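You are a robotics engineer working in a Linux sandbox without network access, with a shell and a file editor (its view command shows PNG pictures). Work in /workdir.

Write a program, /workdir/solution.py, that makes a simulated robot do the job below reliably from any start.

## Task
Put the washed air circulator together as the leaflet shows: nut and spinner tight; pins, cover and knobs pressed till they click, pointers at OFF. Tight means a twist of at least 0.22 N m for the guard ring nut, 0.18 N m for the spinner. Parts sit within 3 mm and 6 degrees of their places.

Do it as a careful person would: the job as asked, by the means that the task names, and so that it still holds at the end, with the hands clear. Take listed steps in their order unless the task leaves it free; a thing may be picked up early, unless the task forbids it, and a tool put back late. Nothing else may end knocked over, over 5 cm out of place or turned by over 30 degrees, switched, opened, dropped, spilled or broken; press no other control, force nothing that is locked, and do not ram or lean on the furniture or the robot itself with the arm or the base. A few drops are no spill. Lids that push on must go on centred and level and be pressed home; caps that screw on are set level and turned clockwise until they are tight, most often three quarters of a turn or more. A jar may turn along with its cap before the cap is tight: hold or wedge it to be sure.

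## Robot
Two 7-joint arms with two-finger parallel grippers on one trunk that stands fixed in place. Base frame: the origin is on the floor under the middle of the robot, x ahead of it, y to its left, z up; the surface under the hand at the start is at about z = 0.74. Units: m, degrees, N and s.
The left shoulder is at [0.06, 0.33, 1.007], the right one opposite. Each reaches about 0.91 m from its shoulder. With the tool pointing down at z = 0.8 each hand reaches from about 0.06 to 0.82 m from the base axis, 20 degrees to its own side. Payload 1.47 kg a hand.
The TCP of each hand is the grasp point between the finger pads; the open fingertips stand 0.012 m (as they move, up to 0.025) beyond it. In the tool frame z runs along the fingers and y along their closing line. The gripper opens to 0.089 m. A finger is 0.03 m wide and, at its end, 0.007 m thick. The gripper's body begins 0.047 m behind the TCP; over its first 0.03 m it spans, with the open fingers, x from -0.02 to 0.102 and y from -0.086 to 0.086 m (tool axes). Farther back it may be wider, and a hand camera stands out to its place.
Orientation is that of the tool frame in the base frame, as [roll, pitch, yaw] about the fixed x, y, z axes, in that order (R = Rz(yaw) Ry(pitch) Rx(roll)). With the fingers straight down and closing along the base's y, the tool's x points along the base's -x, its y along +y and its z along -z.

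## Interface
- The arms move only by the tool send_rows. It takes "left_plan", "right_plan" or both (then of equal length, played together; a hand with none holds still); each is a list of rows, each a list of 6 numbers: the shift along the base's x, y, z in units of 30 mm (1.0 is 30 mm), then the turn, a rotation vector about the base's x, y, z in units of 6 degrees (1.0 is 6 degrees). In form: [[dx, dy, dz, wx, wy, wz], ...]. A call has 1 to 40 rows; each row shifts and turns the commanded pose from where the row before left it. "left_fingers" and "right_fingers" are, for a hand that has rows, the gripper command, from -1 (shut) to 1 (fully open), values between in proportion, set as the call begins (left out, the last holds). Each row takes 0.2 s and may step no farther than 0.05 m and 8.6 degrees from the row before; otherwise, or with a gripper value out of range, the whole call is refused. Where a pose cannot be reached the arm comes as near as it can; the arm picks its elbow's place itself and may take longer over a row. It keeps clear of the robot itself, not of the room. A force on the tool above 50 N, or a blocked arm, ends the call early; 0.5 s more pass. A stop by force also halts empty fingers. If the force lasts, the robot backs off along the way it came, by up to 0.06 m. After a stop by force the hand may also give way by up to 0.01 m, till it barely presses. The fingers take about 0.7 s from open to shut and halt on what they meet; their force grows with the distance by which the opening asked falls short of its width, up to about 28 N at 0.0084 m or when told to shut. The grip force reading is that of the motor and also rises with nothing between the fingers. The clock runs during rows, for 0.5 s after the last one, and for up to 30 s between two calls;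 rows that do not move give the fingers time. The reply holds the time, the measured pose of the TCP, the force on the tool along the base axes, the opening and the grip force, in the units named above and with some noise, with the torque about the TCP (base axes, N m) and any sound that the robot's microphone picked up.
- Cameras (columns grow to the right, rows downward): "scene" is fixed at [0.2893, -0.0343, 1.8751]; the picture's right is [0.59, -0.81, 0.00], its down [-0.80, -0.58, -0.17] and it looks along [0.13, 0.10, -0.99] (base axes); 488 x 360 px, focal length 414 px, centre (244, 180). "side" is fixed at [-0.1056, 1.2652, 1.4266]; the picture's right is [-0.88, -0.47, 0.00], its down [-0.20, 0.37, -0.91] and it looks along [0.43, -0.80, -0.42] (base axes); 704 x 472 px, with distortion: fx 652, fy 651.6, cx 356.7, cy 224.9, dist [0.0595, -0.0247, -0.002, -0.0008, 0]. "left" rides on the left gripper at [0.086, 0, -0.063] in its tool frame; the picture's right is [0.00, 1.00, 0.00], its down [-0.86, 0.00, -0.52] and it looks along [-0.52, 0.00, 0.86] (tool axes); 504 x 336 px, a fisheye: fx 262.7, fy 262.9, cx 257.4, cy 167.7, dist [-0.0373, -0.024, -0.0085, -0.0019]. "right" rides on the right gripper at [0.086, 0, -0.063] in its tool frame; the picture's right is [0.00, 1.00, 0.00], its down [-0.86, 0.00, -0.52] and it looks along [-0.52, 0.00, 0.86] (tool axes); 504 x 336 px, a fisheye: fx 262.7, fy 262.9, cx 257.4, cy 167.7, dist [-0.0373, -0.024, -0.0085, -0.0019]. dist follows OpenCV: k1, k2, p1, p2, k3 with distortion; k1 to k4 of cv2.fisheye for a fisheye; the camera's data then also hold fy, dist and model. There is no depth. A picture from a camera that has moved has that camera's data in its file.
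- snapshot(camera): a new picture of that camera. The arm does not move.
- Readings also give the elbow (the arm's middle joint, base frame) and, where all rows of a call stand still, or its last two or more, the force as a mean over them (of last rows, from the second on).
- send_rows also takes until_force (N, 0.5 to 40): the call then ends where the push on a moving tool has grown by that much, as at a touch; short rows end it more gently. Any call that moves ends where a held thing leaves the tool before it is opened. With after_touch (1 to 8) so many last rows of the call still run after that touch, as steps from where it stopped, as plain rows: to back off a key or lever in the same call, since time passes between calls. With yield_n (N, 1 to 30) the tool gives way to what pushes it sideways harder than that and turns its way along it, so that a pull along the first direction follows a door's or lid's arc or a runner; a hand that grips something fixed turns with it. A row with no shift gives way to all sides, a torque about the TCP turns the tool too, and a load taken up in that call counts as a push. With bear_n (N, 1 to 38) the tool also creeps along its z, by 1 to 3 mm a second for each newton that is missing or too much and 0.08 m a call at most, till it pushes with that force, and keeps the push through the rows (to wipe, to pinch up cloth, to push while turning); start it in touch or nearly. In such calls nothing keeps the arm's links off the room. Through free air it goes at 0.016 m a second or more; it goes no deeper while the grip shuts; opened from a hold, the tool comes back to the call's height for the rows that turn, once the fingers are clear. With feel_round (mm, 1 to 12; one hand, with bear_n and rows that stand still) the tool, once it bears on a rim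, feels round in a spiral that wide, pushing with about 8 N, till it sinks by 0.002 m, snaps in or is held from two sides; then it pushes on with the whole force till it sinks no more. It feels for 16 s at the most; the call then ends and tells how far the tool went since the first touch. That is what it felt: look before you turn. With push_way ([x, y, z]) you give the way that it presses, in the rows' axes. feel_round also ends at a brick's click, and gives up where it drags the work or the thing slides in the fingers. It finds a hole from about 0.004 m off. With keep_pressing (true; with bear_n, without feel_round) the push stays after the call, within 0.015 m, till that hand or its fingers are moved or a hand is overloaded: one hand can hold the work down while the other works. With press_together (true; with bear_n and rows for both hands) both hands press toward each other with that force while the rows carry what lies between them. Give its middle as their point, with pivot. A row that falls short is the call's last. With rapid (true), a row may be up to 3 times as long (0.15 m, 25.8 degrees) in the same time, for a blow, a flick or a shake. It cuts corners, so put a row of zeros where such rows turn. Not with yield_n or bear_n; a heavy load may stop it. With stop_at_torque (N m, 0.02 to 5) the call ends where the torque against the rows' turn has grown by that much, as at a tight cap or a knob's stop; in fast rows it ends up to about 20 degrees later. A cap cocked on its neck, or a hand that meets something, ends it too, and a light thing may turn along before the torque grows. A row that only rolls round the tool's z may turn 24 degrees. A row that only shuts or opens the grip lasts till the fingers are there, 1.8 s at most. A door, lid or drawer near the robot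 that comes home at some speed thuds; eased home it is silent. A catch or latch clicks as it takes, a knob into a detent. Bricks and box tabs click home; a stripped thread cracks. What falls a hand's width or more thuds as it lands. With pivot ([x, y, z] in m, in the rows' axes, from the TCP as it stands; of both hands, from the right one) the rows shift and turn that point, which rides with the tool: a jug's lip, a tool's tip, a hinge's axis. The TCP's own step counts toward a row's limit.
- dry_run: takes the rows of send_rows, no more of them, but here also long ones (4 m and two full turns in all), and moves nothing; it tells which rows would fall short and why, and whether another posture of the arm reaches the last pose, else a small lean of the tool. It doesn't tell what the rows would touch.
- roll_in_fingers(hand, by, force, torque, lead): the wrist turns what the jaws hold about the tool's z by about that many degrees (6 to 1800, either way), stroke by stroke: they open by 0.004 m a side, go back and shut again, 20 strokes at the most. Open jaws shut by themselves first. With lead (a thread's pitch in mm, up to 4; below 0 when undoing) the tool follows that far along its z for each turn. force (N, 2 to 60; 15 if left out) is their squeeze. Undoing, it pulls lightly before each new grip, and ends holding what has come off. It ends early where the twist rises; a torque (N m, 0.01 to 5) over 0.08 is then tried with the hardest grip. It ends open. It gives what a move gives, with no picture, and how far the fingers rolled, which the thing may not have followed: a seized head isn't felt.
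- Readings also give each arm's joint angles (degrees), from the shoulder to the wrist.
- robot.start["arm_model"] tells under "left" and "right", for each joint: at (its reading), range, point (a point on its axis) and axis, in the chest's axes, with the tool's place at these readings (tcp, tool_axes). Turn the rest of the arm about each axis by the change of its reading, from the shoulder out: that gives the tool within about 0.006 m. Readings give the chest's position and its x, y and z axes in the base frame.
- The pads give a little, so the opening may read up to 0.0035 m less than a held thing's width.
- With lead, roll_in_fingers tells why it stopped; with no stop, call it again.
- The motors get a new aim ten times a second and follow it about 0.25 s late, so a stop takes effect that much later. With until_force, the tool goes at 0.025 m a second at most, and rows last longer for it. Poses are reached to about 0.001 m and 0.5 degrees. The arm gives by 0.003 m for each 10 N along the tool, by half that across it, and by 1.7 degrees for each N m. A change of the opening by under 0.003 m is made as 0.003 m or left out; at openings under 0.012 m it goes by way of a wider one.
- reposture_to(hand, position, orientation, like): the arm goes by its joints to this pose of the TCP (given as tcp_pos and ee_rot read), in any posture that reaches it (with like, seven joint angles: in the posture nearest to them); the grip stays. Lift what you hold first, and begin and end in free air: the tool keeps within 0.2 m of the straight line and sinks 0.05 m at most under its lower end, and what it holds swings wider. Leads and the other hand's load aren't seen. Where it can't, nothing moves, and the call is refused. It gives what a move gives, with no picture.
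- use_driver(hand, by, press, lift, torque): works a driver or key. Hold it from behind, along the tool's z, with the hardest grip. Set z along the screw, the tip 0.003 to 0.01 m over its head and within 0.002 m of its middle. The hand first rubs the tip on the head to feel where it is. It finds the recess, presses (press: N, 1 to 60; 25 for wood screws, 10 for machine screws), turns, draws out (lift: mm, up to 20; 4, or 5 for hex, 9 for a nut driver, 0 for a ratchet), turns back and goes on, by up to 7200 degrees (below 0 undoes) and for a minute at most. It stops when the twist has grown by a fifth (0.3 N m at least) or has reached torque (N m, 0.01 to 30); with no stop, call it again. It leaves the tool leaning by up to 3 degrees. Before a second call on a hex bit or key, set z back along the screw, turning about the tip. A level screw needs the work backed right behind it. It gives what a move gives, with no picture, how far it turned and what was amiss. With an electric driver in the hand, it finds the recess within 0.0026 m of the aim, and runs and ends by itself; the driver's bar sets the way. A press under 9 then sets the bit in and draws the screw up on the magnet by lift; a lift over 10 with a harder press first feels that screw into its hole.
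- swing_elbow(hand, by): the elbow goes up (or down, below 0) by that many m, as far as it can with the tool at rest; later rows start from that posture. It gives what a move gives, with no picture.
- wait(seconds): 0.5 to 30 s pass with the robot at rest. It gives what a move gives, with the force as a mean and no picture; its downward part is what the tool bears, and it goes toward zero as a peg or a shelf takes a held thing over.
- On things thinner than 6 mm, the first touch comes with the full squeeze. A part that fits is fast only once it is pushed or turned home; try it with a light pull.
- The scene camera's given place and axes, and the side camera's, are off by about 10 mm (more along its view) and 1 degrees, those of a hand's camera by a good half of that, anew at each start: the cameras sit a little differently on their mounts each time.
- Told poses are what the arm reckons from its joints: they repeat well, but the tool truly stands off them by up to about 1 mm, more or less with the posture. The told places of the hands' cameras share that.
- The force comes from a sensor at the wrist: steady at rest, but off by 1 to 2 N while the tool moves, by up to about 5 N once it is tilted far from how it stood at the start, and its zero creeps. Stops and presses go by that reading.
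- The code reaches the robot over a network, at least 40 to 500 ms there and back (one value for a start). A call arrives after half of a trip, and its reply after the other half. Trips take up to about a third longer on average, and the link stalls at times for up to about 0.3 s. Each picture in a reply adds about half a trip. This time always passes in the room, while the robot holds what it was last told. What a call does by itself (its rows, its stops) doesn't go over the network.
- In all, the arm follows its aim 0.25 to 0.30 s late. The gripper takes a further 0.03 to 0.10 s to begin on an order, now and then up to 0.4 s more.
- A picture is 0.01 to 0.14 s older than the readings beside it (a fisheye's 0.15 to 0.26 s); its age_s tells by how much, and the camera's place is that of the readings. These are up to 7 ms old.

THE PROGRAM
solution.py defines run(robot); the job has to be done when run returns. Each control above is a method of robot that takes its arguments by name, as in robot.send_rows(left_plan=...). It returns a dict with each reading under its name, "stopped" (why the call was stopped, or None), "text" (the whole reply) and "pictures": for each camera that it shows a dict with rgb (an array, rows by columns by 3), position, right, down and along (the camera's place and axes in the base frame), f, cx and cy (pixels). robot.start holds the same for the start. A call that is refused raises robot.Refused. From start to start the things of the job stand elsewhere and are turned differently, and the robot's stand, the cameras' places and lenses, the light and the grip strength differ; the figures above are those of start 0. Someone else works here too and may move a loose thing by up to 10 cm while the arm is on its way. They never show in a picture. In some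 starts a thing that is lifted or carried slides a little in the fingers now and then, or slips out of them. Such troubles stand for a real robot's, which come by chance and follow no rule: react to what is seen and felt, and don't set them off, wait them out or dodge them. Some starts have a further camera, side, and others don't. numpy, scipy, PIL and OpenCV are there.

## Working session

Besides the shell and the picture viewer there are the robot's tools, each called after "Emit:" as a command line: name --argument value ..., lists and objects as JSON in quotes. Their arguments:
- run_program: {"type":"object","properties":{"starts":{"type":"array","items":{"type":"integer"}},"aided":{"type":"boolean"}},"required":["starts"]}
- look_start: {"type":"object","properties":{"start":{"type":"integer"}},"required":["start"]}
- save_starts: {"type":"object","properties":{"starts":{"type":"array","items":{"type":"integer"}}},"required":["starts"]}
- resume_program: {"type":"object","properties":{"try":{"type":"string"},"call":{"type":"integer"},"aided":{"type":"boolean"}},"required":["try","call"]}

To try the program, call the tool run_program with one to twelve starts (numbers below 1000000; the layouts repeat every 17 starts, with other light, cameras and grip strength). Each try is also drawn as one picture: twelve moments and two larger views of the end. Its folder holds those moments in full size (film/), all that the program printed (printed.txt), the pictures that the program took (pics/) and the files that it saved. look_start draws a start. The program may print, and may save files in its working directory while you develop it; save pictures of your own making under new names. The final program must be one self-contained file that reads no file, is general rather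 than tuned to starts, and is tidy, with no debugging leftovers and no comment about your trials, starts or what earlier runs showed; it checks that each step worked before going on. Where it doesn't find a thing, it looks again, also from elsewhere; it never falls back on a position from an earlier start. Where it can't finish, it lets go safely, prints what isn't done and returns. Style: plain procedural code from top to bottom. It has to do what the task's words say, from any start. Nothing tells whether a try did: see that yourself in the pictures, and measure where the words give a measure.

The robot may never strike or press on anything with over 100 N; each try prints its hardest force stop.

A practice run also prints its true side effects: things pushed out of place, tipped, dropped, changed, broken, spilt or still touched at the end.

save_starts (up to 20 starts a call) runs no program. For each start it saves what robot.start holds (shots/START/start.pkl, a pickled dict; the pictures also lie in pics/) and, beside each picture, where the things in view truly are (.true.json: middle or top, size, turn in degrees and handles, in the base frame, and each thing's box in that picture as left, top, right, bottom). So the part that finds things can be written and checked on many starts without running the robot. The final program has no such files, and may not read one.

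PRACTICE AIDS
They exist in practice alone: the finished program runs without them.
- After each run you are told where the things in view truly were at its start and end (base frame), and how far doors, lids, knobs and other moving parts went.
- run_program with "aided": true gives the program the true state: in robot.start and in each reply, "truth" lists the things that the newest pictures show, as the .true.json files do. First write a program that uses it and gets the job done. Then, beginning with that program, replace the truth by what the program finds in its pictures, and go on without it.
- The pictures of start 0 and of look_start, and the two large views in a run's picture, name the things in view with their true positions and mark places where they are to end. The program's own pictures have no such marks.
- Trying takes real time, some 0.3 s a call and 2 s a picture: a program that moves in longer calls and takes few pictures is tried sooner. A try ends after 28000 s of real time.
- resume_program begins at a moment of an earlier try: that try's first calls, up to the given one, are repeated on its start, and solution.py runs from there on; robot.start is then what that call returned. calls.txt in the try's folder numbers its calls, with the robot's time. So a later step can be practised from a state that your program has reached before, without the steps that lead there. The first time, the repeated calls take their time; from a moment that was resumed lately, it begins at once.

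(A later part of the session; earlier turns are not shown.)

```bash
cd /workdir && cat src/f_fit.py src/g_find.py src/h_survey.py
```

```text
# ---------------------------------------------------------------- shapes and how they are fitted to pictures

# Weights on red, green and blue that tell a part from what lies round it.
LIGHT, DARK, BLUE, ORANGE, RED = (0.33, 0.33, 0.33), (-0.33, -0.33, -0.33), (-1, 0, 1), (1, 0, -1), (1, -0.5, -0.5)
BLACK = (0.4, 0, -1.1)

# Cylinders (tint, middle, radius, bottom, top) show their outline and hide what is behind them.
POSTS = {
    'body': [(DARK, AXIS, 0.0155, 0.100, 0.118), (None, AXIS, 0.040, 0.05, 0.100), (None, AXIS, 0.005, 0.1, 0.161),
             (RED, PEG, 0.0017, 0.100, 0.107), (None, (0, 0.047), 0.015, 0.026, 0.09), (None, (0, -0.047), 0.015, 0.026, 0.09)],
    'knob': [(BLUE, AXIS, 0.0133, 0.001, 0.016)],
    'nut': [(BLACK, AXIS, 0.0252, 0.0005, 0.014)],
    'spinner': [(ORANGE, AXIS, 0.0147, 0.001, 0.017)],
    'cover': [(BLUE, AXIS, 0.0207, 0.008, 0.0157), (BLUE, AXIS, 0.014, 0, 0.008)],
    'pin': [(ORANGE, AXIS, 0.0068, 0.013, 0.0262), (ORANGE, AXIS, 0.0025, 0.0008, 0.013)],
}
# Circles (tint inside, middle, radius, height, half): half is 1 for the near, -1 for the far one, 0 for both.
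RINGS = {
    'body': [(LIGHT, AXIS, 0.040, 0.100, -1)],
    'nut': [(DARK, AXIS, 0.0164, 0.014, -1), (LIGHT, AXIS, 0.025, 0.014, 1)],
    'socket': [(LIGHT, AXIS, 0.011, 0.016, 0), (DARK, AXIS, 0.0033, 0.016, 0)],
    'impeller': [(DARK, AXIS, 0.0037, 0.026, 0), (LIGHT, AXIS, 0.019, 0.026, 0)],
    'rear guard': [(BLUE, AXIS, 0.040, 0.003, 0), (ORANGE, AXIS, 0.0166, 0.0027, 0), (RED, PEG, 0.0053, 0.003, 0),
                   (BLUE, AXIS, 0.0892, 0.0405, -1)] + [(DARK, lug, 0.003, 0.040, 0) for lug in LUGS],
    'rim': [(BLUE, AXIS, 0.0892, 0.0405, -1)] + [(DARK, lug, 0.003, 0.040, 0) for lug in LUGS]
    + [(BLUE, lug, 0.0095, 0.040, -1) for lug in LUGS],
    'front guard': [(LIGHT, AXIS, 0.021, 0.054, 0), (DARK, AXIS, 0.0142, 0.0535, 0), (LIGHT, AXIS, 0.0893, 0.005, 1)]
    + [(DARK, lug, 0.003, 0.009, 0) for lug in LUGS] + [(LIGHT, lug, 0.0095, 0.009, -1) for lug in LUGS],
}
# Rounded boxes (tint, middle, half sizes, corner radius, height, half).
PLATES = {'body': [(LIGHT, (-0.025, 0), (0.114, 0.084), 0.029, 0.025, -1)],
          'tray': [(LIGHT, AXIS, (0.155, 0.165), 0.015, 0.011, -1)],
          'pointer': [(LIGHT, (-0.0076, 0), (0.0055, 0.0013), 0.0013, 0.0174, 0)]}


def crosses(points, origin, post, reach):
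    """Whether rays from the origin through the points meet a cylinder within `reach` times their length."""
    _, middle, radius, bottom, top = post
    rays, start = points - origin + 1e-9, origin[:2] - middle
    ends = (np.array([bottom + 2e-4, top - 2e-4]) - origin[2]) / rays[:, 2:]
    first, last = ends.min(1), np.minimum(ends.max(1), reach)
    nearest = np.clip(-(rays[:, :2] @ start) / (rays[:, :2] ** 2).sum(1), first, last)
    return (first < last) & (length(start + nearest[:, None] * rays[:, :2]) < radius - 2e-4)


def edges(shape, origin):
    """The edge points of a shape that show from the origin, with their tangents, outward normals and tints."""
    found = []

    def rim(tint, middle, radius, height, half, sizes=(0, 0)):
        normals = toward(np.linspace(0, 360, int(16 + radius * 700), endpoint=False) + 3)
        points = np.r_[middle, height] + radius * normals + np.sign(normals) * np.r_[sizes, 0]
        for axis in np.flatnonzero(sizes[::-1]):
            for normal in (np.eye(3)[axis], -np.eye(3)[axis]):
                run = np.linspace(-1, 1, 14)[:, None] * np.eye(3)[1 - axis] * sizes[1 - axis]
                points = np.r_[points, np.r_[middle, height] + normal * (sizes[axis] + radius) + run]
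                normals = np.r_[normals, normal + 0 * run]
        keep = half * ((origin - points) * normals).sum(1) >= 0
        found.append((points[keep], np.cross(UP, normals[keep]), normals[keep], tint))

    for ring in RINGS.get(shape, []):
        rim(*ring)
    for tint, middle, sizes, radius, height, half in PLATES.get(shape, []):
        rim(tint, middle, radius, height, half, np.subtract(sizes, radius))
    posts = POSTS.get(shape, [])
    for tint, middle, radius, bottom, top in (post for post in posts if post[0]):
        rim(tint, middle, radius, top, np.sign(top - origin[2]))
        rim(tint, middle, radius, bottom, np.sign(origin[2] - bottom))
        spread = np.degrees(np.arccos(min(radius / length(origin[:2] - middle), 1)))
        normals = toward(heading(origin[:2] - middle) + np.repeat([-spread, spread], 5))
        heights = np.tile(np.linspace(bottom, top, 7)[1:-1], 2)
        found.append((np.r_[middle, 0] + radius * normals + heights[:, None] * UP, UP + 0 * normals, normals, tint))
    points, tangents, normals = (np.vstack([edge[i] for edge in found]) for i in range(3))
    tints = np.vstack([np.tile(edge[3], (len(edge[0]), 1)) for edge in found])
    keep = np.ones(len(points), bool)
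    for post in posts:
        keep &= ~crosses(points, origin, post, 1 if shape in RINGS else 9)
    return points[keep], tangents[keep], normals[keep], tints[keep]


def match(view, name, frame, window):
    """Looks across each edge point for the picture's edge: points, their edges' pixels and normals, and how many were sought."""
    to_camera = inverse(eye(view)) @ frame
    points, tangents, normals, tints = edges(kind(name), inverse(to_camera)[:3, 3])
    pixels, ahead, outside = (project(view, apply(to_camera, points + 1e-4 * way)) for way in (0, tangents, normals))
    along = (ahead - pixels) / (length(ahead - pixels)[:, None] + 1e-12)
    across = along[:, ::-1] * [1, -1]
    across *= np.sign(((outside - pixels) * across).sum(1))[:, None]
    steps = np.arange(-window - 1, window + 1.1, 0.5)
    lines = pixels[:, None] + steps[:, None] * across[:, None]
    profile = sum((sample(view, lines + k * along[:, None]) * tints[:, None]).sum(-1) for k in (-1, 0, 1)) / 3
    fall = profile[:, :-2] - profile[:, 2:]
    peak = np.argmax(fall[:, 1:-1] * np.exp(-0.5 * (steps[2:-2] / window) ** 2), 1)
    before, top, after = (fall[np.arange(len(peak)), peak + k] for k in range(3))
    offset = steps[peak + 2] + 0.5 * np.clip(0.5 * (before - after) / np.minimum(before - 2 * top + after, -1e-6), -1, 1)
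    seen = in_sight(view, apply(frame, points))
    good = seen & (top > 3)
    return points[good], (pixels + offset[:, None] * across)[good], across[good], seen.sum()


FLAT, SLIDE = (0.02, 0.02, 0, 0, 0, 0.2), (0.02, 0.02, 0, 0, 0, 0)


def fit(name, frame, views, play=SLIDE, windows=(8, 5, 3, 2), about=None, calibrate=False):
    """Moves a thing's frame onto its edges in the views, within its play along and about the axes of `about`.

    With calibrate, the camera's mount is fitted too. Returns the frame and the share of its edges that agree.
    """
    hand, about = views[0]['hand'], frame if about is None else about
    local = inverse(about) @ frame
    play = np.r_[play, np.array([0.01] * 3 + [0.02] * 3) * calibrate]
    values = np.r_[np.zeros(6), mount[hand]]
    free = play > 0

    def misfit(chosen):
        values[free] = chosen
        gaps = []
        for view, (points, pixels, across, _) in zip(views, matches):
            to_camera = inverse(view['told'] @ nudge(values[6:])) @ about @ nudge(values[:6]) @ local
            gaps.append(dot(project(view, apply(to_camera, points)) - pixels, across))
        return np.concatenate(gaps + [chosen / play[free]])

    for window in windows:
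        matches = [match(view, name, about @ nudge(values[:6]) @ local, window) for view in views]
        result = least_squares(misfit, values[free], loss='cauchy', f_scale=max(0.35, window / 6), x_scale=play[free], max_nfev=10)
        gaps = misfit(result.x)[:-free.sum()]
        mount[hand] = values[6:].copy()
    return about @ nudge(values[:6]) @ local, (abs(gaps) < 0.8).sum() / max(sum(found[3] for found in matches), 12)


# ---------------------------------------------------------------- finding things in a picture

CYAN = (-1, 1, 0)
# Pairs of circles (tint, middle, height, inner radius, outer radius) between which a thing stands out.
MARKS = {
    'body': [(DARK, AXIS, 0.109, 0.008, 0.030)] * 2 + [(LIGHT, (x, y), 0.025, 0.018, 0.042) for x in (-0.11, 0.06) for y in (-0.055, 0.055)],
    'tray': [(LIGHT, (x, y), 0.008, 0.014, 0.036) for x in (-0.13, 0.13) for y in (-0.14, 0.14)],
    'knob': [(BLUE, AXIS, 0.009, 0.010, 0.020)],
    'cover': [(BLUE, AXIS, 0.012, 0.018, 0.027)],
    'spinner': [(ORANGE, AXIS, 0.009, 0.012, 0.021)],
    'pin': [(ORANGE, AXIS, 0.007, 0.005, 0.013)],
    'nut': [(DARK, AXIS, 0.008, 0.020, 0.031), (DARK, AXIS, 0.008, 0.020, 0.004)],
    'impeller': [(CYAN, AXIS, 0.026, 0.013, 0.086), (CYAN, AXIS, 0.015, 0.06, 0.086), (LIGHT, AXIS, 0.026, 0.01, 0.001)],
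    'rear guard': [(BLUE, AXIS, 0.003, 0.022, 0.011), (BLUE, AXIS, 0.038, 0.086, 0.1)],
    'front guard': [(LIGHT, AXIS, 0.054, 0.018, 0.008), (LIGHT, AXIS, 0.007, 0.086, 0.097)],
}
# What tells a thing's turn: (tint, radius, height, where it lies in the thing's frame).
POINTERS = {'knob': (LIGHT, 0.008, 0.0174, [180]), 'rear guard': (RED, 0.0315, 0.003, [180]),
            'front guard': (LIGHT, 0.104, 0.009, [180, -60, 60]), 'pin': (ORANGE, 0.015, 0.007, [180])}


def shade(view, points, tint):
    return np.log(np.maximum(colours(view, points), 0) + 8) @ np.array(tint, np.float32)


def spots(view, shape, around, reach, step=0.003):
    """Frames near `around` at which a thing stands out in the view, the likeliest first, with their scores."""
    across = np.arange(-reach, reach + 1e-9, step)
    grid = np.stack(np.meshgrid(across, across, [0]), -1)[:, :, 0]
    ring = toward(np.arange(0, 360, 30.0))
    score = np.zeros(grid.shape[:2], np.float32)
    for tint, middle, height, inner, outer in MARKS[shape]:
        middles = apply(around, grid + np.r_[middle, height])
        within, without = (shade(view, (middles[:, :, None] + r * ring).reshape(len(grid), -1, 3), tint) for r in (inner, outer))
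        if not sum(tint):
            without = np.maximum(without, 0)
        contrast = np.tanh((within - without) / 0.5).reshape(score.shape + (-1,)).mean(-1)
        score += contrast * in_sight(view, middles) / len(MARKS[shape])
    smooth = cv2.GaussianBlur(score, (0, 0), 0.7)
    peaks = (smooth == cv2.dilate(smooth, np.ones((5, 5)))) & (score > 0.15)
    order = np.argsort(-score[peaks])
    return [(around @ upright(*at), value) for at, value in zip(grid[peaks][order], score[peaks][order])]


def turned(view, shape, frame):
    """The frame, turned about its axis to where the thing's pointer is seen."""
    if shape not in POINTERS:
        return frame
    tint, radius, height, angles = POINTERS[shape]
    turns = np.arange(-180, 180.0) / len(angles)
    points = apply(frame, radius * toward(turns[:, None] + angles) + height * UP)
    values, seen = shade(view, points, tint), in_sight(view, points)
    values = np.where(seen, values, np.median(values)).mean(1)
    weights = np.maximum(values - (values.max() + np.median(values)) / 2, 0) * (abs(wrap((turns - turns[values.argmax()]) * len(angles))) < 40)
    return frame @ upright(yaw=heading(weights @ toward(turns * len(angles))) / len(angles))


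# ---------------------------------------------------------------- looking the table over

PARTS = ['rear guard', 'front guard', 'impeller', 'cover', 'spinner', 'knob 1', 'knob 2', 'nut', 'pin 1', 'pin 2', 'pin 3']
SIDE = {'left': 1, 'right': -1}


def on_body(x=0.0, y=0.0, z=0.0):
    return where['body'] @ upright(x, y, z)


def on_bench(x=0.0, y=0.0, z=0.0):
    return link['bench'] @ upright(x, y, z)


def half(frame):
    """The hand on whose half of the table a frame lies."""
    return HANDS[int(apply(inverse(link['bench']), frame[:3, 3])[1] < 0)]


def best_spot(shape, views, around, reach):
    """The frame at which a large thing fits best in any of the views, and the share of its edges that agree."""
    fits = [fit(shape, frame, [view], FLAT, (14, 9, 6, 4, 3, 2)) + (score,)
            for view in views for frame, score in spots(view, shape, around, reach, 0.005)[:5]]
    return max(fits, key=lambda found: found[1] + found[2], default=(None, 0))[:2]


def find_body():
    """Finds the body from where the hands stand, or else from a few other places."""
    around = upright(0.6, 0.05, TABLE)
    views = [view_of(hand, link['robot'].start['pictures'][hand]) for hand in HANDS]
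    for x, y in ((0.5, 0.15), (0.6, 0.3), (0.4, 0.0), (None, None)):
        frame, share = best_spot('body', views, around, 0.32)
        if share > 0.42:
            where['body'] = link['bench'] = frame
            return
        if x:
            reposture('left', tool_frame([x, y, 1.08, 0, 20]))
            views = [snap('left')]
    raise Setback('the body is not to be seen')


def calibrate(hand):
    """Looks at the body from all round, to learn where it stands and how the hand's camera is mounted."""
    call_on(hand)
    point = on_body(-0.03, 0, 0.06)[:3, 3]
    way = np.sign(reading(hand, 'joint angles')[6]) * SIDE[hand] or 1
    views = [look(hand, point, 0.23, way * turn, lean) for turn, lean in ((125, -5), (65, 25), (0, 45), (0, 10), (-65, 25), (-125, -5))]
    frame = best_spot('body', views[3:4], where['body'], 0.12)[0]
    frame, share = fit('body', where['body'] if frame is None else frame, views, FLAT, (20, 14, 9, 6, 4, 3, 2, 2), calibrate=True)
    if share < 0.5:
        mount[hand] = np.zeros(6)
        raise Setback(f'the {hand} camera does not agree with the shape of the body')
    where['body'] = frame
    if length((frame - link['bench'])[:3, 3]) < 0.03:
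        link['bench'] = frame


def lying(frame):
    """The frame of a pin whose head lies at the origin of an upright frame, with its stem along -x."""
    return frame @ nudge([0, 0, 0.007, 0, np.pi / 2, 0]) @ upright(z=-0.02)


def stands(frame):
    return frame[2, 2] > 0.8


def hidden(view, shape, frame):
    """Whether a part at this frame would be inside or behind a known thing, the leaflet or the wall."""
    middle = apply(frame, BULK[shape][0][1] * 0.75 * UP)
    way = eye(view)[:3, 3] - middle
    line = middle + np.arange(0, 0.3, 0.006)[:, None] * way / length(way)
    skip = [name for name in where if kind(name) in ('tray', 'socket')]
    return clearance(np.vstack([line, np.r_[middle[:2], TRAY_FLOOR + 0.002]]), skip).min() < 0.001


def refit(name, frame, views, windows=(6, 4, 3, 2)):
    """Fits a thing that rests on the table or a tray."""
    if stands(frame):
        return fit(name, frame, views, FLAT if kind(name) in ('rear guard', 'front guard', 'tray') else SLIDE, windows)
    free = len(views) > 1
    return fit(name, frame, views, (0.003 * free, 0.01, 0.01, 0.3, 0.1 * free, 0), windows)


def read_pointer(frame, view):
    """A knob's frame from its white pointer, and the share of the pointer's edges that agree."""
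    return fit('pointer', turned(view, 'knob', frame), [view], (0.004, 0.004, 0, 0, 0, 0.3), (5, 3, 2, 2))


def sightings(shape, views, around):
    """Where loose things of a shape show in the views, the surest first."""
    found = []
    for view in views:
        spotted = [frame for frame, score in spots(view, shape, around, 0.24) if score > 0.45 and apply(inverse(link['bench']), frame[:3, 3])[0] > -0.22]
        for frame in [frame for frame in spotted[:40] if not hidden(view, shape, frame)][:6]:
            ray = frame[:3, 3] - eye(view)[:3, 3]
            frame = turned(view, shape, upright(*(ray * (floor(frame[:3, 3]) - frame[2, 3]) / ray[2])) @ frame)
            found.append(refit(shape, lying(frame) if shape == 'pin' else frame, [view]) + (view,))
        if shape == 'pin':
            found += [refit(shape, raised(frame, 0.003), [view], (2, 2)) + (view,) for name, frame in where.items() if kind(name) == 'socket']
    return sorted((sighting for sighting in found if sighting[1] > 0.45), key=lambda sighting: -sighting[1])


def survey(hand, variant=0):
    """Looks over the hand's half of the table and notes where the loose parts lie."""
    call_on(hand)
    side, turn = SIDE[hand], (0, 35, -35)[variant % 3]
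    points = [on_bench(-0.07, side * y, 0.01)[:3, 3] for y in ((0.30,) if hand == 'left' and not variant else (0.17, 0.36))]
    views = [look(hand, point, 0.30, turn, 25) for point in points]
    around, tray = on_bench(-0.02, side * 0.25), f'tray {HANDS.index(hand)}'
    frame, share = best_spot('tray', views, around, 0.12)
    if share > 0.4:
        where[tray] = fit('tray', frame, views, FLAT, (3, 2))[0]
        for number, at in enumerate(SOCKETS if hand == 'right' else []):
            where[f'socket {number}'] = where[tray] @ upright(*at, 0.004)
    for name in set(PARTS) - fixed:
        if name in where and half(where[name]) == hand:
            del where[name]
    for shape in dict.fromkeys(map(kind, PARTS)):
        names = [name for name in PARTS if kind(name) == shape and name not in where]
        for frame, _, view in sightings(shape, views, raised(around, 0.004)) if names else []:
            if names and not hidden(view, shape, frame):
                where[names.pop(0)] = frame


def find(name):
    """Surveys the table until the part shows, unless it sits on the body."""
    if name in fixed:
        return
    hand = half(where[name]) if name in where else 'right'
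    for variant in range(6):
        survey(hand, variant // 2)
        if name in where:
            return
        hand = other(hand)
    raise Setback(f'the {kind(name)} is not to be seen')


def two_views(hand, height):
    """Pictures of the assembly from two sides."""
    call_on(hand)
    point = on_body(-0.01, 0, height)[:3, 3]
    way = np.sign(reading(hand, 'joint angles')[6]) * -SIDE[hand] or 1
    return [look(hand, point, 0.22, way * turn, 45) for turn in (45, -45)]


def locate(hand):
    """Learns anew where the assembly stands, as this arm and its camera reckon it."""
    name = next(name for name in ('front guard', 'rear guard', 'body') if name in fixed)
    views, old = two_views(hand, 0.06 if name == 'body' else 0.13), where[name]
    places = [old] + [frame for frame, _ in spots(views[0], name, old, 0.11, 0.005)[:2]]
    fits = (fit(name.replace('rear guard', 'rim'), place @ upright(yaw=yaw), views, (0.02, 0.02, 0.002, 0, 0, 0.2), (12, 8, 5, 3, 2))
            for place in places for yaw in (0, -6, 6, -12, 12, -18, -24))
    frame = next((frame for frame, share in fits if share > 0.55), None)
    if frame is None:
        raise Setback(f'the {name} is not where it was')
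    change = raised(frame, (old - frame)[2, 3]) @ inverse(old)
    for part in fixed:
        where[part] = change @ where[part]
```

```bash
cd /workdir && cat src/i_handle.py
```

```text
# ---------------------------------------------------------------- choosing how to take a part

# A part's width in the jaws, their gap on the way down, and how high over its foot their tips end.
GRIPS = {'knob': (0.0268, 0.040, 0.005), 'nut': (0.049, 0.062, 0.002), 'spinner': (0.029, 0.042, 0.004),
         'impeller': (0.038, 0.050, 0.0165), 'cover': (0.042, 0.055, 0.0085), 'pin': (0.014, 0.022, 0.017),
         'rear guard': (0.0075, 0.022, 0.032), 'front guard': (0.0412, 0.056, 0.044)}


def tips_at(point, side, lean, width, offset):
    """The tool frame with the lowest edge of the fingertips at the point's height, and their `offset` along x over it."""
    frame = tool_frame([0, 0, 0, side, lean])
    tips = apply(frame, [(x, 0, fingertip(width)) for x in (offset, -0.015, 0.015)])
    return upright(*(point - np.r_[tips[0, :2], tips[1:, 2].min()])) @ frame


def upright_grips(shape):
    """Tool frames, in a standing part's frame, that take it from above."""
    width, _, low = GRIPS[shape]
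    if shape == 'rear guard':
        return np.array([tips_at(0.086 * toward(at) + low * UP, at + turn, 0, width, 0)
                         for at in (135, 120, 150, 105, 225, 240, 210, 255) for turn in (-90, 90)])
    ways = [(low, lean, max(-lean / 2000, -0.012)) for lean in (0, 8, 16, 24, 32, 40)]
    if shape == 'pin':
        ways = [(low - 0.001, lean, -0.012) for lean in (0, 8, 16, 24, 32, 40)] + [(low - lean / 2200, lean, 0.011) for lean in (0, 8, 16)]
    return np.array([tips_at(height * UP, side, lean, width, offset) for side in range(0, 360, 15) for height, lean, offset in ways])


def crowding(frames, width, gap, skip, step=0.005):
    """How closely the hand comes to things as it shuts in each tool frame; from 1 on it is too close."""
    points = np.vstack([hand_points(gap, step), finger_points(width, step)])
    return np.maximum(0.005 - clearance(apply(frames, points), skip, True).min(-1), 0) / 0.005


def burden(*costs):
    return sum(np.where(cost > 1, 5 * cost, cost ** 2) for cost in costs)


def choose(name, grips, seats, hands=HANDS):
    """The cost, hand, grip and seat that are easiest both where the part lies and where it goes."""
    best, (width, gap, _) = (40, None, None, None), GRIPS[kind(name)]
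    crowded = crowding(where[name] @ grips, width, gap, [name])
    leans = abs(tool_pose(where[name] @ grips)[:, 4])
    for hand in hands:
        costs = burden(strain(hand, where[name] @ grips), crowded) + leans / 60
        for number in np.argsort(costs, kind='stable'):
            if costs[number] >= best[0]:
                break
            ends = costs[number] + burden(strain(hand, seats @ grips[number]))
            hopeful = np.argsort(ends, kind='stable')[:8]
            if ends[hopeful[0]] < best[0]:
                totals = ends[hopeful] + burden(crowding(seats[hopeful] @ grips[number], width, gap, [name]))
                if totals.min() < best[0]:
                    best = totals.min(), hand, grips[number], seats[hopeful[totals.argmin()]]
    return best


def all_round(seat):
    return np.array([seat @ upright(yaw=yaw) for yaw in range(0, 360, 15)])


# ---------------------------------------------------------------- working by touch

STIFFNESS = 2500


def settle(hand, frame):
    """Brings the tool to a frame in free air and takes the force there as its zero."""
    aim[hand], link['idle'] = tool(hand), reading(hand, 'wrist_force')
    if glide(hand, frame, step=0.01, turn=4, rest=2, until_force=6) or length(push(hand)) > 4:
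        raise Setback(f'the {hand} hand met something')
    link['idle'] = reading(hand, 'wrist_force')


def push(hand):
    return reading(hand, 'wrist_force') - link['idle']


def bear_down(hand, goal, limit=3.5, step=0.002):
    """Steps the tool down to a frame, giving way sideways, until it bears with the limit or something clicks.

    Returns how far above the frame it is.
    """
    clicks = link['clicks']
    for _ in range(60):
        off, force = (tool(hand) - goal)[:3, 3], push(hand)
        if off[2] < 0.0004 or force[2] > limit or link['clicks'] > clicks:
            break
        touching = length(force) > 1.5
        sideways = force[:2] / STIFFNESS if touching else -0.6 * off[:2]
        down = min(step, (limit + 2.5 - force[2]) / STIFFNESS if touching else off[2])
        if follow(hand, [upright(*sideways, -down) @ aim[hand]] * 2):
            raise Setback(f'the {hand} hand was stopped: {link["reply"]["stopped"]}')
    return (tool(hand) - goal)[2, 3]


def lift(hand, height):
    if glide(hand, raised(aim[hand], height), step=0.006):
        raise Setback(f'the {hand} hand was stopped as it rose: {link["reply"]["stopped"]}')


def load(hand):
    """The frame of the part in the hand."""
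    return tool(hand) @ held[hand][1]


def holds(hand):
    return hand in held and reading(hand, 'opening') > 0.35 * GRIPS[kind(held[hand][0])][0]


def regard(hand, resting=False):
    """Looks how the part sits in the fingers: where it rests it can only have been shifted, later it can slide down."""
    name, frame, view = held[hand][0], load(hand), snap(hand)
    about = frame @ upright(yaw=heading((inverse(frame) @ tool(hand))[:3, 1]) - 90)
    about[:3, 3] = apply(tool(hand), 0.02 * UP)
    play = (0.004, 0.002, 0, 0, 0, 0) if resting else (0, 0.0015, 0.01, 0, 0, 0)
    if resting and not stands(frame):
        play = (0, 0.002, 0.004, 0.2, 0, 0)
    if 'guard' in name:
        play = (0.004, 0.002, 0.004, 0.03, 0.03, 0.05)
    shape = kind(name).replace('knob', 'pointer')
    if shape == 'pointer' and resting:
        frame, share = read_pointer(frame, view)
    else:
        frame, share = max((fit(shape, raised(frame, -slide), [view], play, (7, 4, 3, 2), about) for slide in (0, 0.004, 0.008)[:1 if resting else 3]),
                           key=lambda found: found[1])
    if not holds(hand):
        raise Setback(f'the {kind(name)} has left the fingers')
    if share > 0.25:
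        held[hand] = name, inverse(tool(hand)) @ frame


def grasp(hand, name, frame, width, slack=0.003, step=0.004):
    """Lets the open fingers down round a part, to a tool frame, and shuts them."""
    settle(hand, raised(frame, 0.022))
    if bear_down(hand, frame, 3, step) > slack:
        raise Setback(f'the fingers met something beside the {kind(name)}')
    if not min(width, GRIPS[kind(name)][0]) - 0.0035 < fingers(hand, 0) < width + 0.003:
        raise Setback(f'the fingers did not close on the {kind(name)}')
    held[hand] = name, inverse(tool(hand)) @ where[name]


def hover(hand, name, grip, gap):
    """Brings the open hand over a part and looks whether that is still there."""
    call_on(hand)
    fingers(hand, gap)
    travel(hand, raised(where[name] @ grip, 0.045))
    view = snap(hand)
    frame, share = refit(name, where[name], [view], (10, 6, 4, 3, 2))
    if kind(name) == 'knob':
        frame, share = read_pointer(frame if share > 0.45 else where[name], view)
    if share < 0.35 or length((frame - where[name])[:3, 3]) > 0.008:
        raise Setback(f'the {kind(name)} is not where it was')
    where[name] = frame


def pick(hand, name, grip):
    width, gap, _ = GRIPS[kind(name)]
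    hover(hand, name, grip, gap)
    grasp(hand, name, where[name] @ grip, width)
    regard(hand, resting=True)
    lift(hand, 0.03)


# Where to try next when a part does not find its hole.
PROBES = [radius * toward(angle) for radius, count in ((0.0012, 6), (0.0024, 12)) for angle in np.arange(count) * 360 / count + radius * 25000]


def insert(hand, seat, depth, slack=0.002):
    """Lets the held part down onto a seat that it enters by `depth`, trying round about if it catches."""
    name = held[hand][0]
    travel(hand, raised(seat, depth + 0.012) @ inverse(held[hand][1]))
    regard(hand)
    goal = raised(seat, -0.002) @ inverse(held[hand][1])
    settle(hand, raised(goal, depth + 0.006))
    proud = bear_down(hand, goal) - 0.002
    if proud > slack:
        regard(hand)
        goal = raised(seat, -0.002) @ inverse(held[hand][1])
        proud = (tool(hand) - goal)[2, 3] - 0.002
    for probe in PROBES:
        if proud <= slack:
            return
        above = upright(*probe[:2], proud + 0.003) @ goal
        if follow(hand, [raised(aim[hand], (above - aim[hand])[2, 3])] * 2 + [above] * 2):
            break
        proud = bear_down(hand, upright(*probe) @ goal, step=0.003) - 0.002
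    if proud > slack:
        raise Setback(f'the {kind(name)} did not go into its place')


def let_go(hand, place=None):
    """Takes the load off the part, notes its place, opens the fingers a little and draws them up."""
    name = held[hand][0]
    follow(hand, [upright(*(tool(hand) - aim[hand])[:3, 3]) @ aim[hand]] * 2)
    where[name] = load(hand) if place is None else place
    del held[hand]
    fingers(hand, reading(hand, 'opening') + 0.008)
    lift(hand, 0.03)


def press(name):
    """Presses straight down on a part with the shut fingertips until it clicks."""
    point = apply(where[name], BULK[kind(name)][0][1] * UP)
    ways = [(0, 0), (0, 0.011), (0, -0.011)] + [(lean, -0.0145) for lean in (8, 16, 24, 32, 40)]
    options = np.array([tips_at(point, side, lean, 0, offset) for lean, offset in ways for side in range(0, 360, 15)])
    crowded = burden(crowding(options, 0, 0, [name])) + abs(tool_pose(options)[:, 4]) / 40
    costs = np.array([burden(strain(hand, options)) + crowded for hand in HANDS])
    hand, frame = HANDS[costs.min(1).argmin()], options[costs.min(0).argmin()]
    call_on(hand)
    fingers(hand, 0)
    travel(hand, raised(frame, 0.02))
    settle(hand, raised(frame, 0.008))
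    start, clicks = aim[hand], link['clicks']
    bear_down(hand, raised(frame, -0.01), 44, 0.003)
    glide(hand, raised(start, 0.015), step=0.008)
    if link['clicks'] == clicks:
        raise Setback(f'the {kind(name)} did not click')
    fast.add(name)


def screwed(frame, point, pitch, first, last, step):
    """Tool frames that follow a thread clockwise about an upright axis through the point, from one angle to another."""
    angles = np.linspace(first, last, int(abs(last - first) / step) + 2)[1:]
    return [upright(*point, -angle) @ upright(*-point) @ raised(frame, -pitch * angle / 360) for angle in angles]


def wrench(hand, point, pitch, torque, idle):
    """Turns on in small steps and tells whether the twist has come to lie well over the torque."""
    twists = []
    while len(twists) < 20 and (len(twists) < 3 or max(twists[-2:]) > 0.08):
        follow(hand, screwed(aim[hand], point, pitch, 0, 1.2, 2) * 2)
        twists.append(reading(hand, 'torque')[2] - idle)
        if twists[-1] > 1.85 * torque or sum(twist > 1.3 * torque for twist in twists) > 3:
            return True
    return False


def tighten(name, pitch, low, torque):
    """Turns a part down its six turns of thread, stroke by stroke and the last one slowly, until it is tight."""
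    hand, (width, gap, _) = 'left', GRIPS[name]
    locate(hand)
    point = on_body(z=low)[:3, 3]
    for lean, swing in ((0, 264), (5, 140), (8, 120), (12, 100), (16, 90), (22, 80)):
        start = tips_at(point, bearing(hand, point) + swing / 2, lean, width, -0.0005 * lean)
        if strain(hand, np.array([start] + screwed(start, point, pitch, 0, swing, 10))).max() < 0.95:
            break
    step = 8 if lean else 12
    fingers(hand, gap)
    travel(hand, raised(start, 0.03))
    settle(hand, raised(start, 0.02))
    if bear_down(hand, start, 4, 0.004) > 0.002:
        raise Setback(f'the fingers met something beside the {name}')
    while turns[name] < 3600:
        idle = reading(hand, 'torque')[2]
        if abs(fingers(hand, 0) - width) > 0.003:
            if not turns[name]:
                forget(name)
            raise Setback(f'the fingers did not close on the {name}')
        quick = np.clip(2040 - turns[name], 0, swing)
        stroke = screwed(start, point, pitch, 0, quick, step) + screwed(start, point, pitch, quick, swing, 2.5)
        tight = follow(hand, stroke, stop_at_torque=0.12) and wrench(hand, point, pitch, torque, idle)
        fingers(hand, gap)
        aim[hand] = tool(hand)
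        done = (tool_pose(start)[3] - tool_pose(aim[hand])[3] + 20) % 360 - 20
        turns[name] += done
        if tight and turns[name] < 1500:
            raise Setback(f'the {name} binds before it is down')
        if tight:
            fast.add(name)
            return lift(hand, 0.03)
        follow(hand, screwed(start, point, pitch, done, 0, step) + [start])
    del turns[name]
    raise Setback(f'the {name} does not get tight')
```

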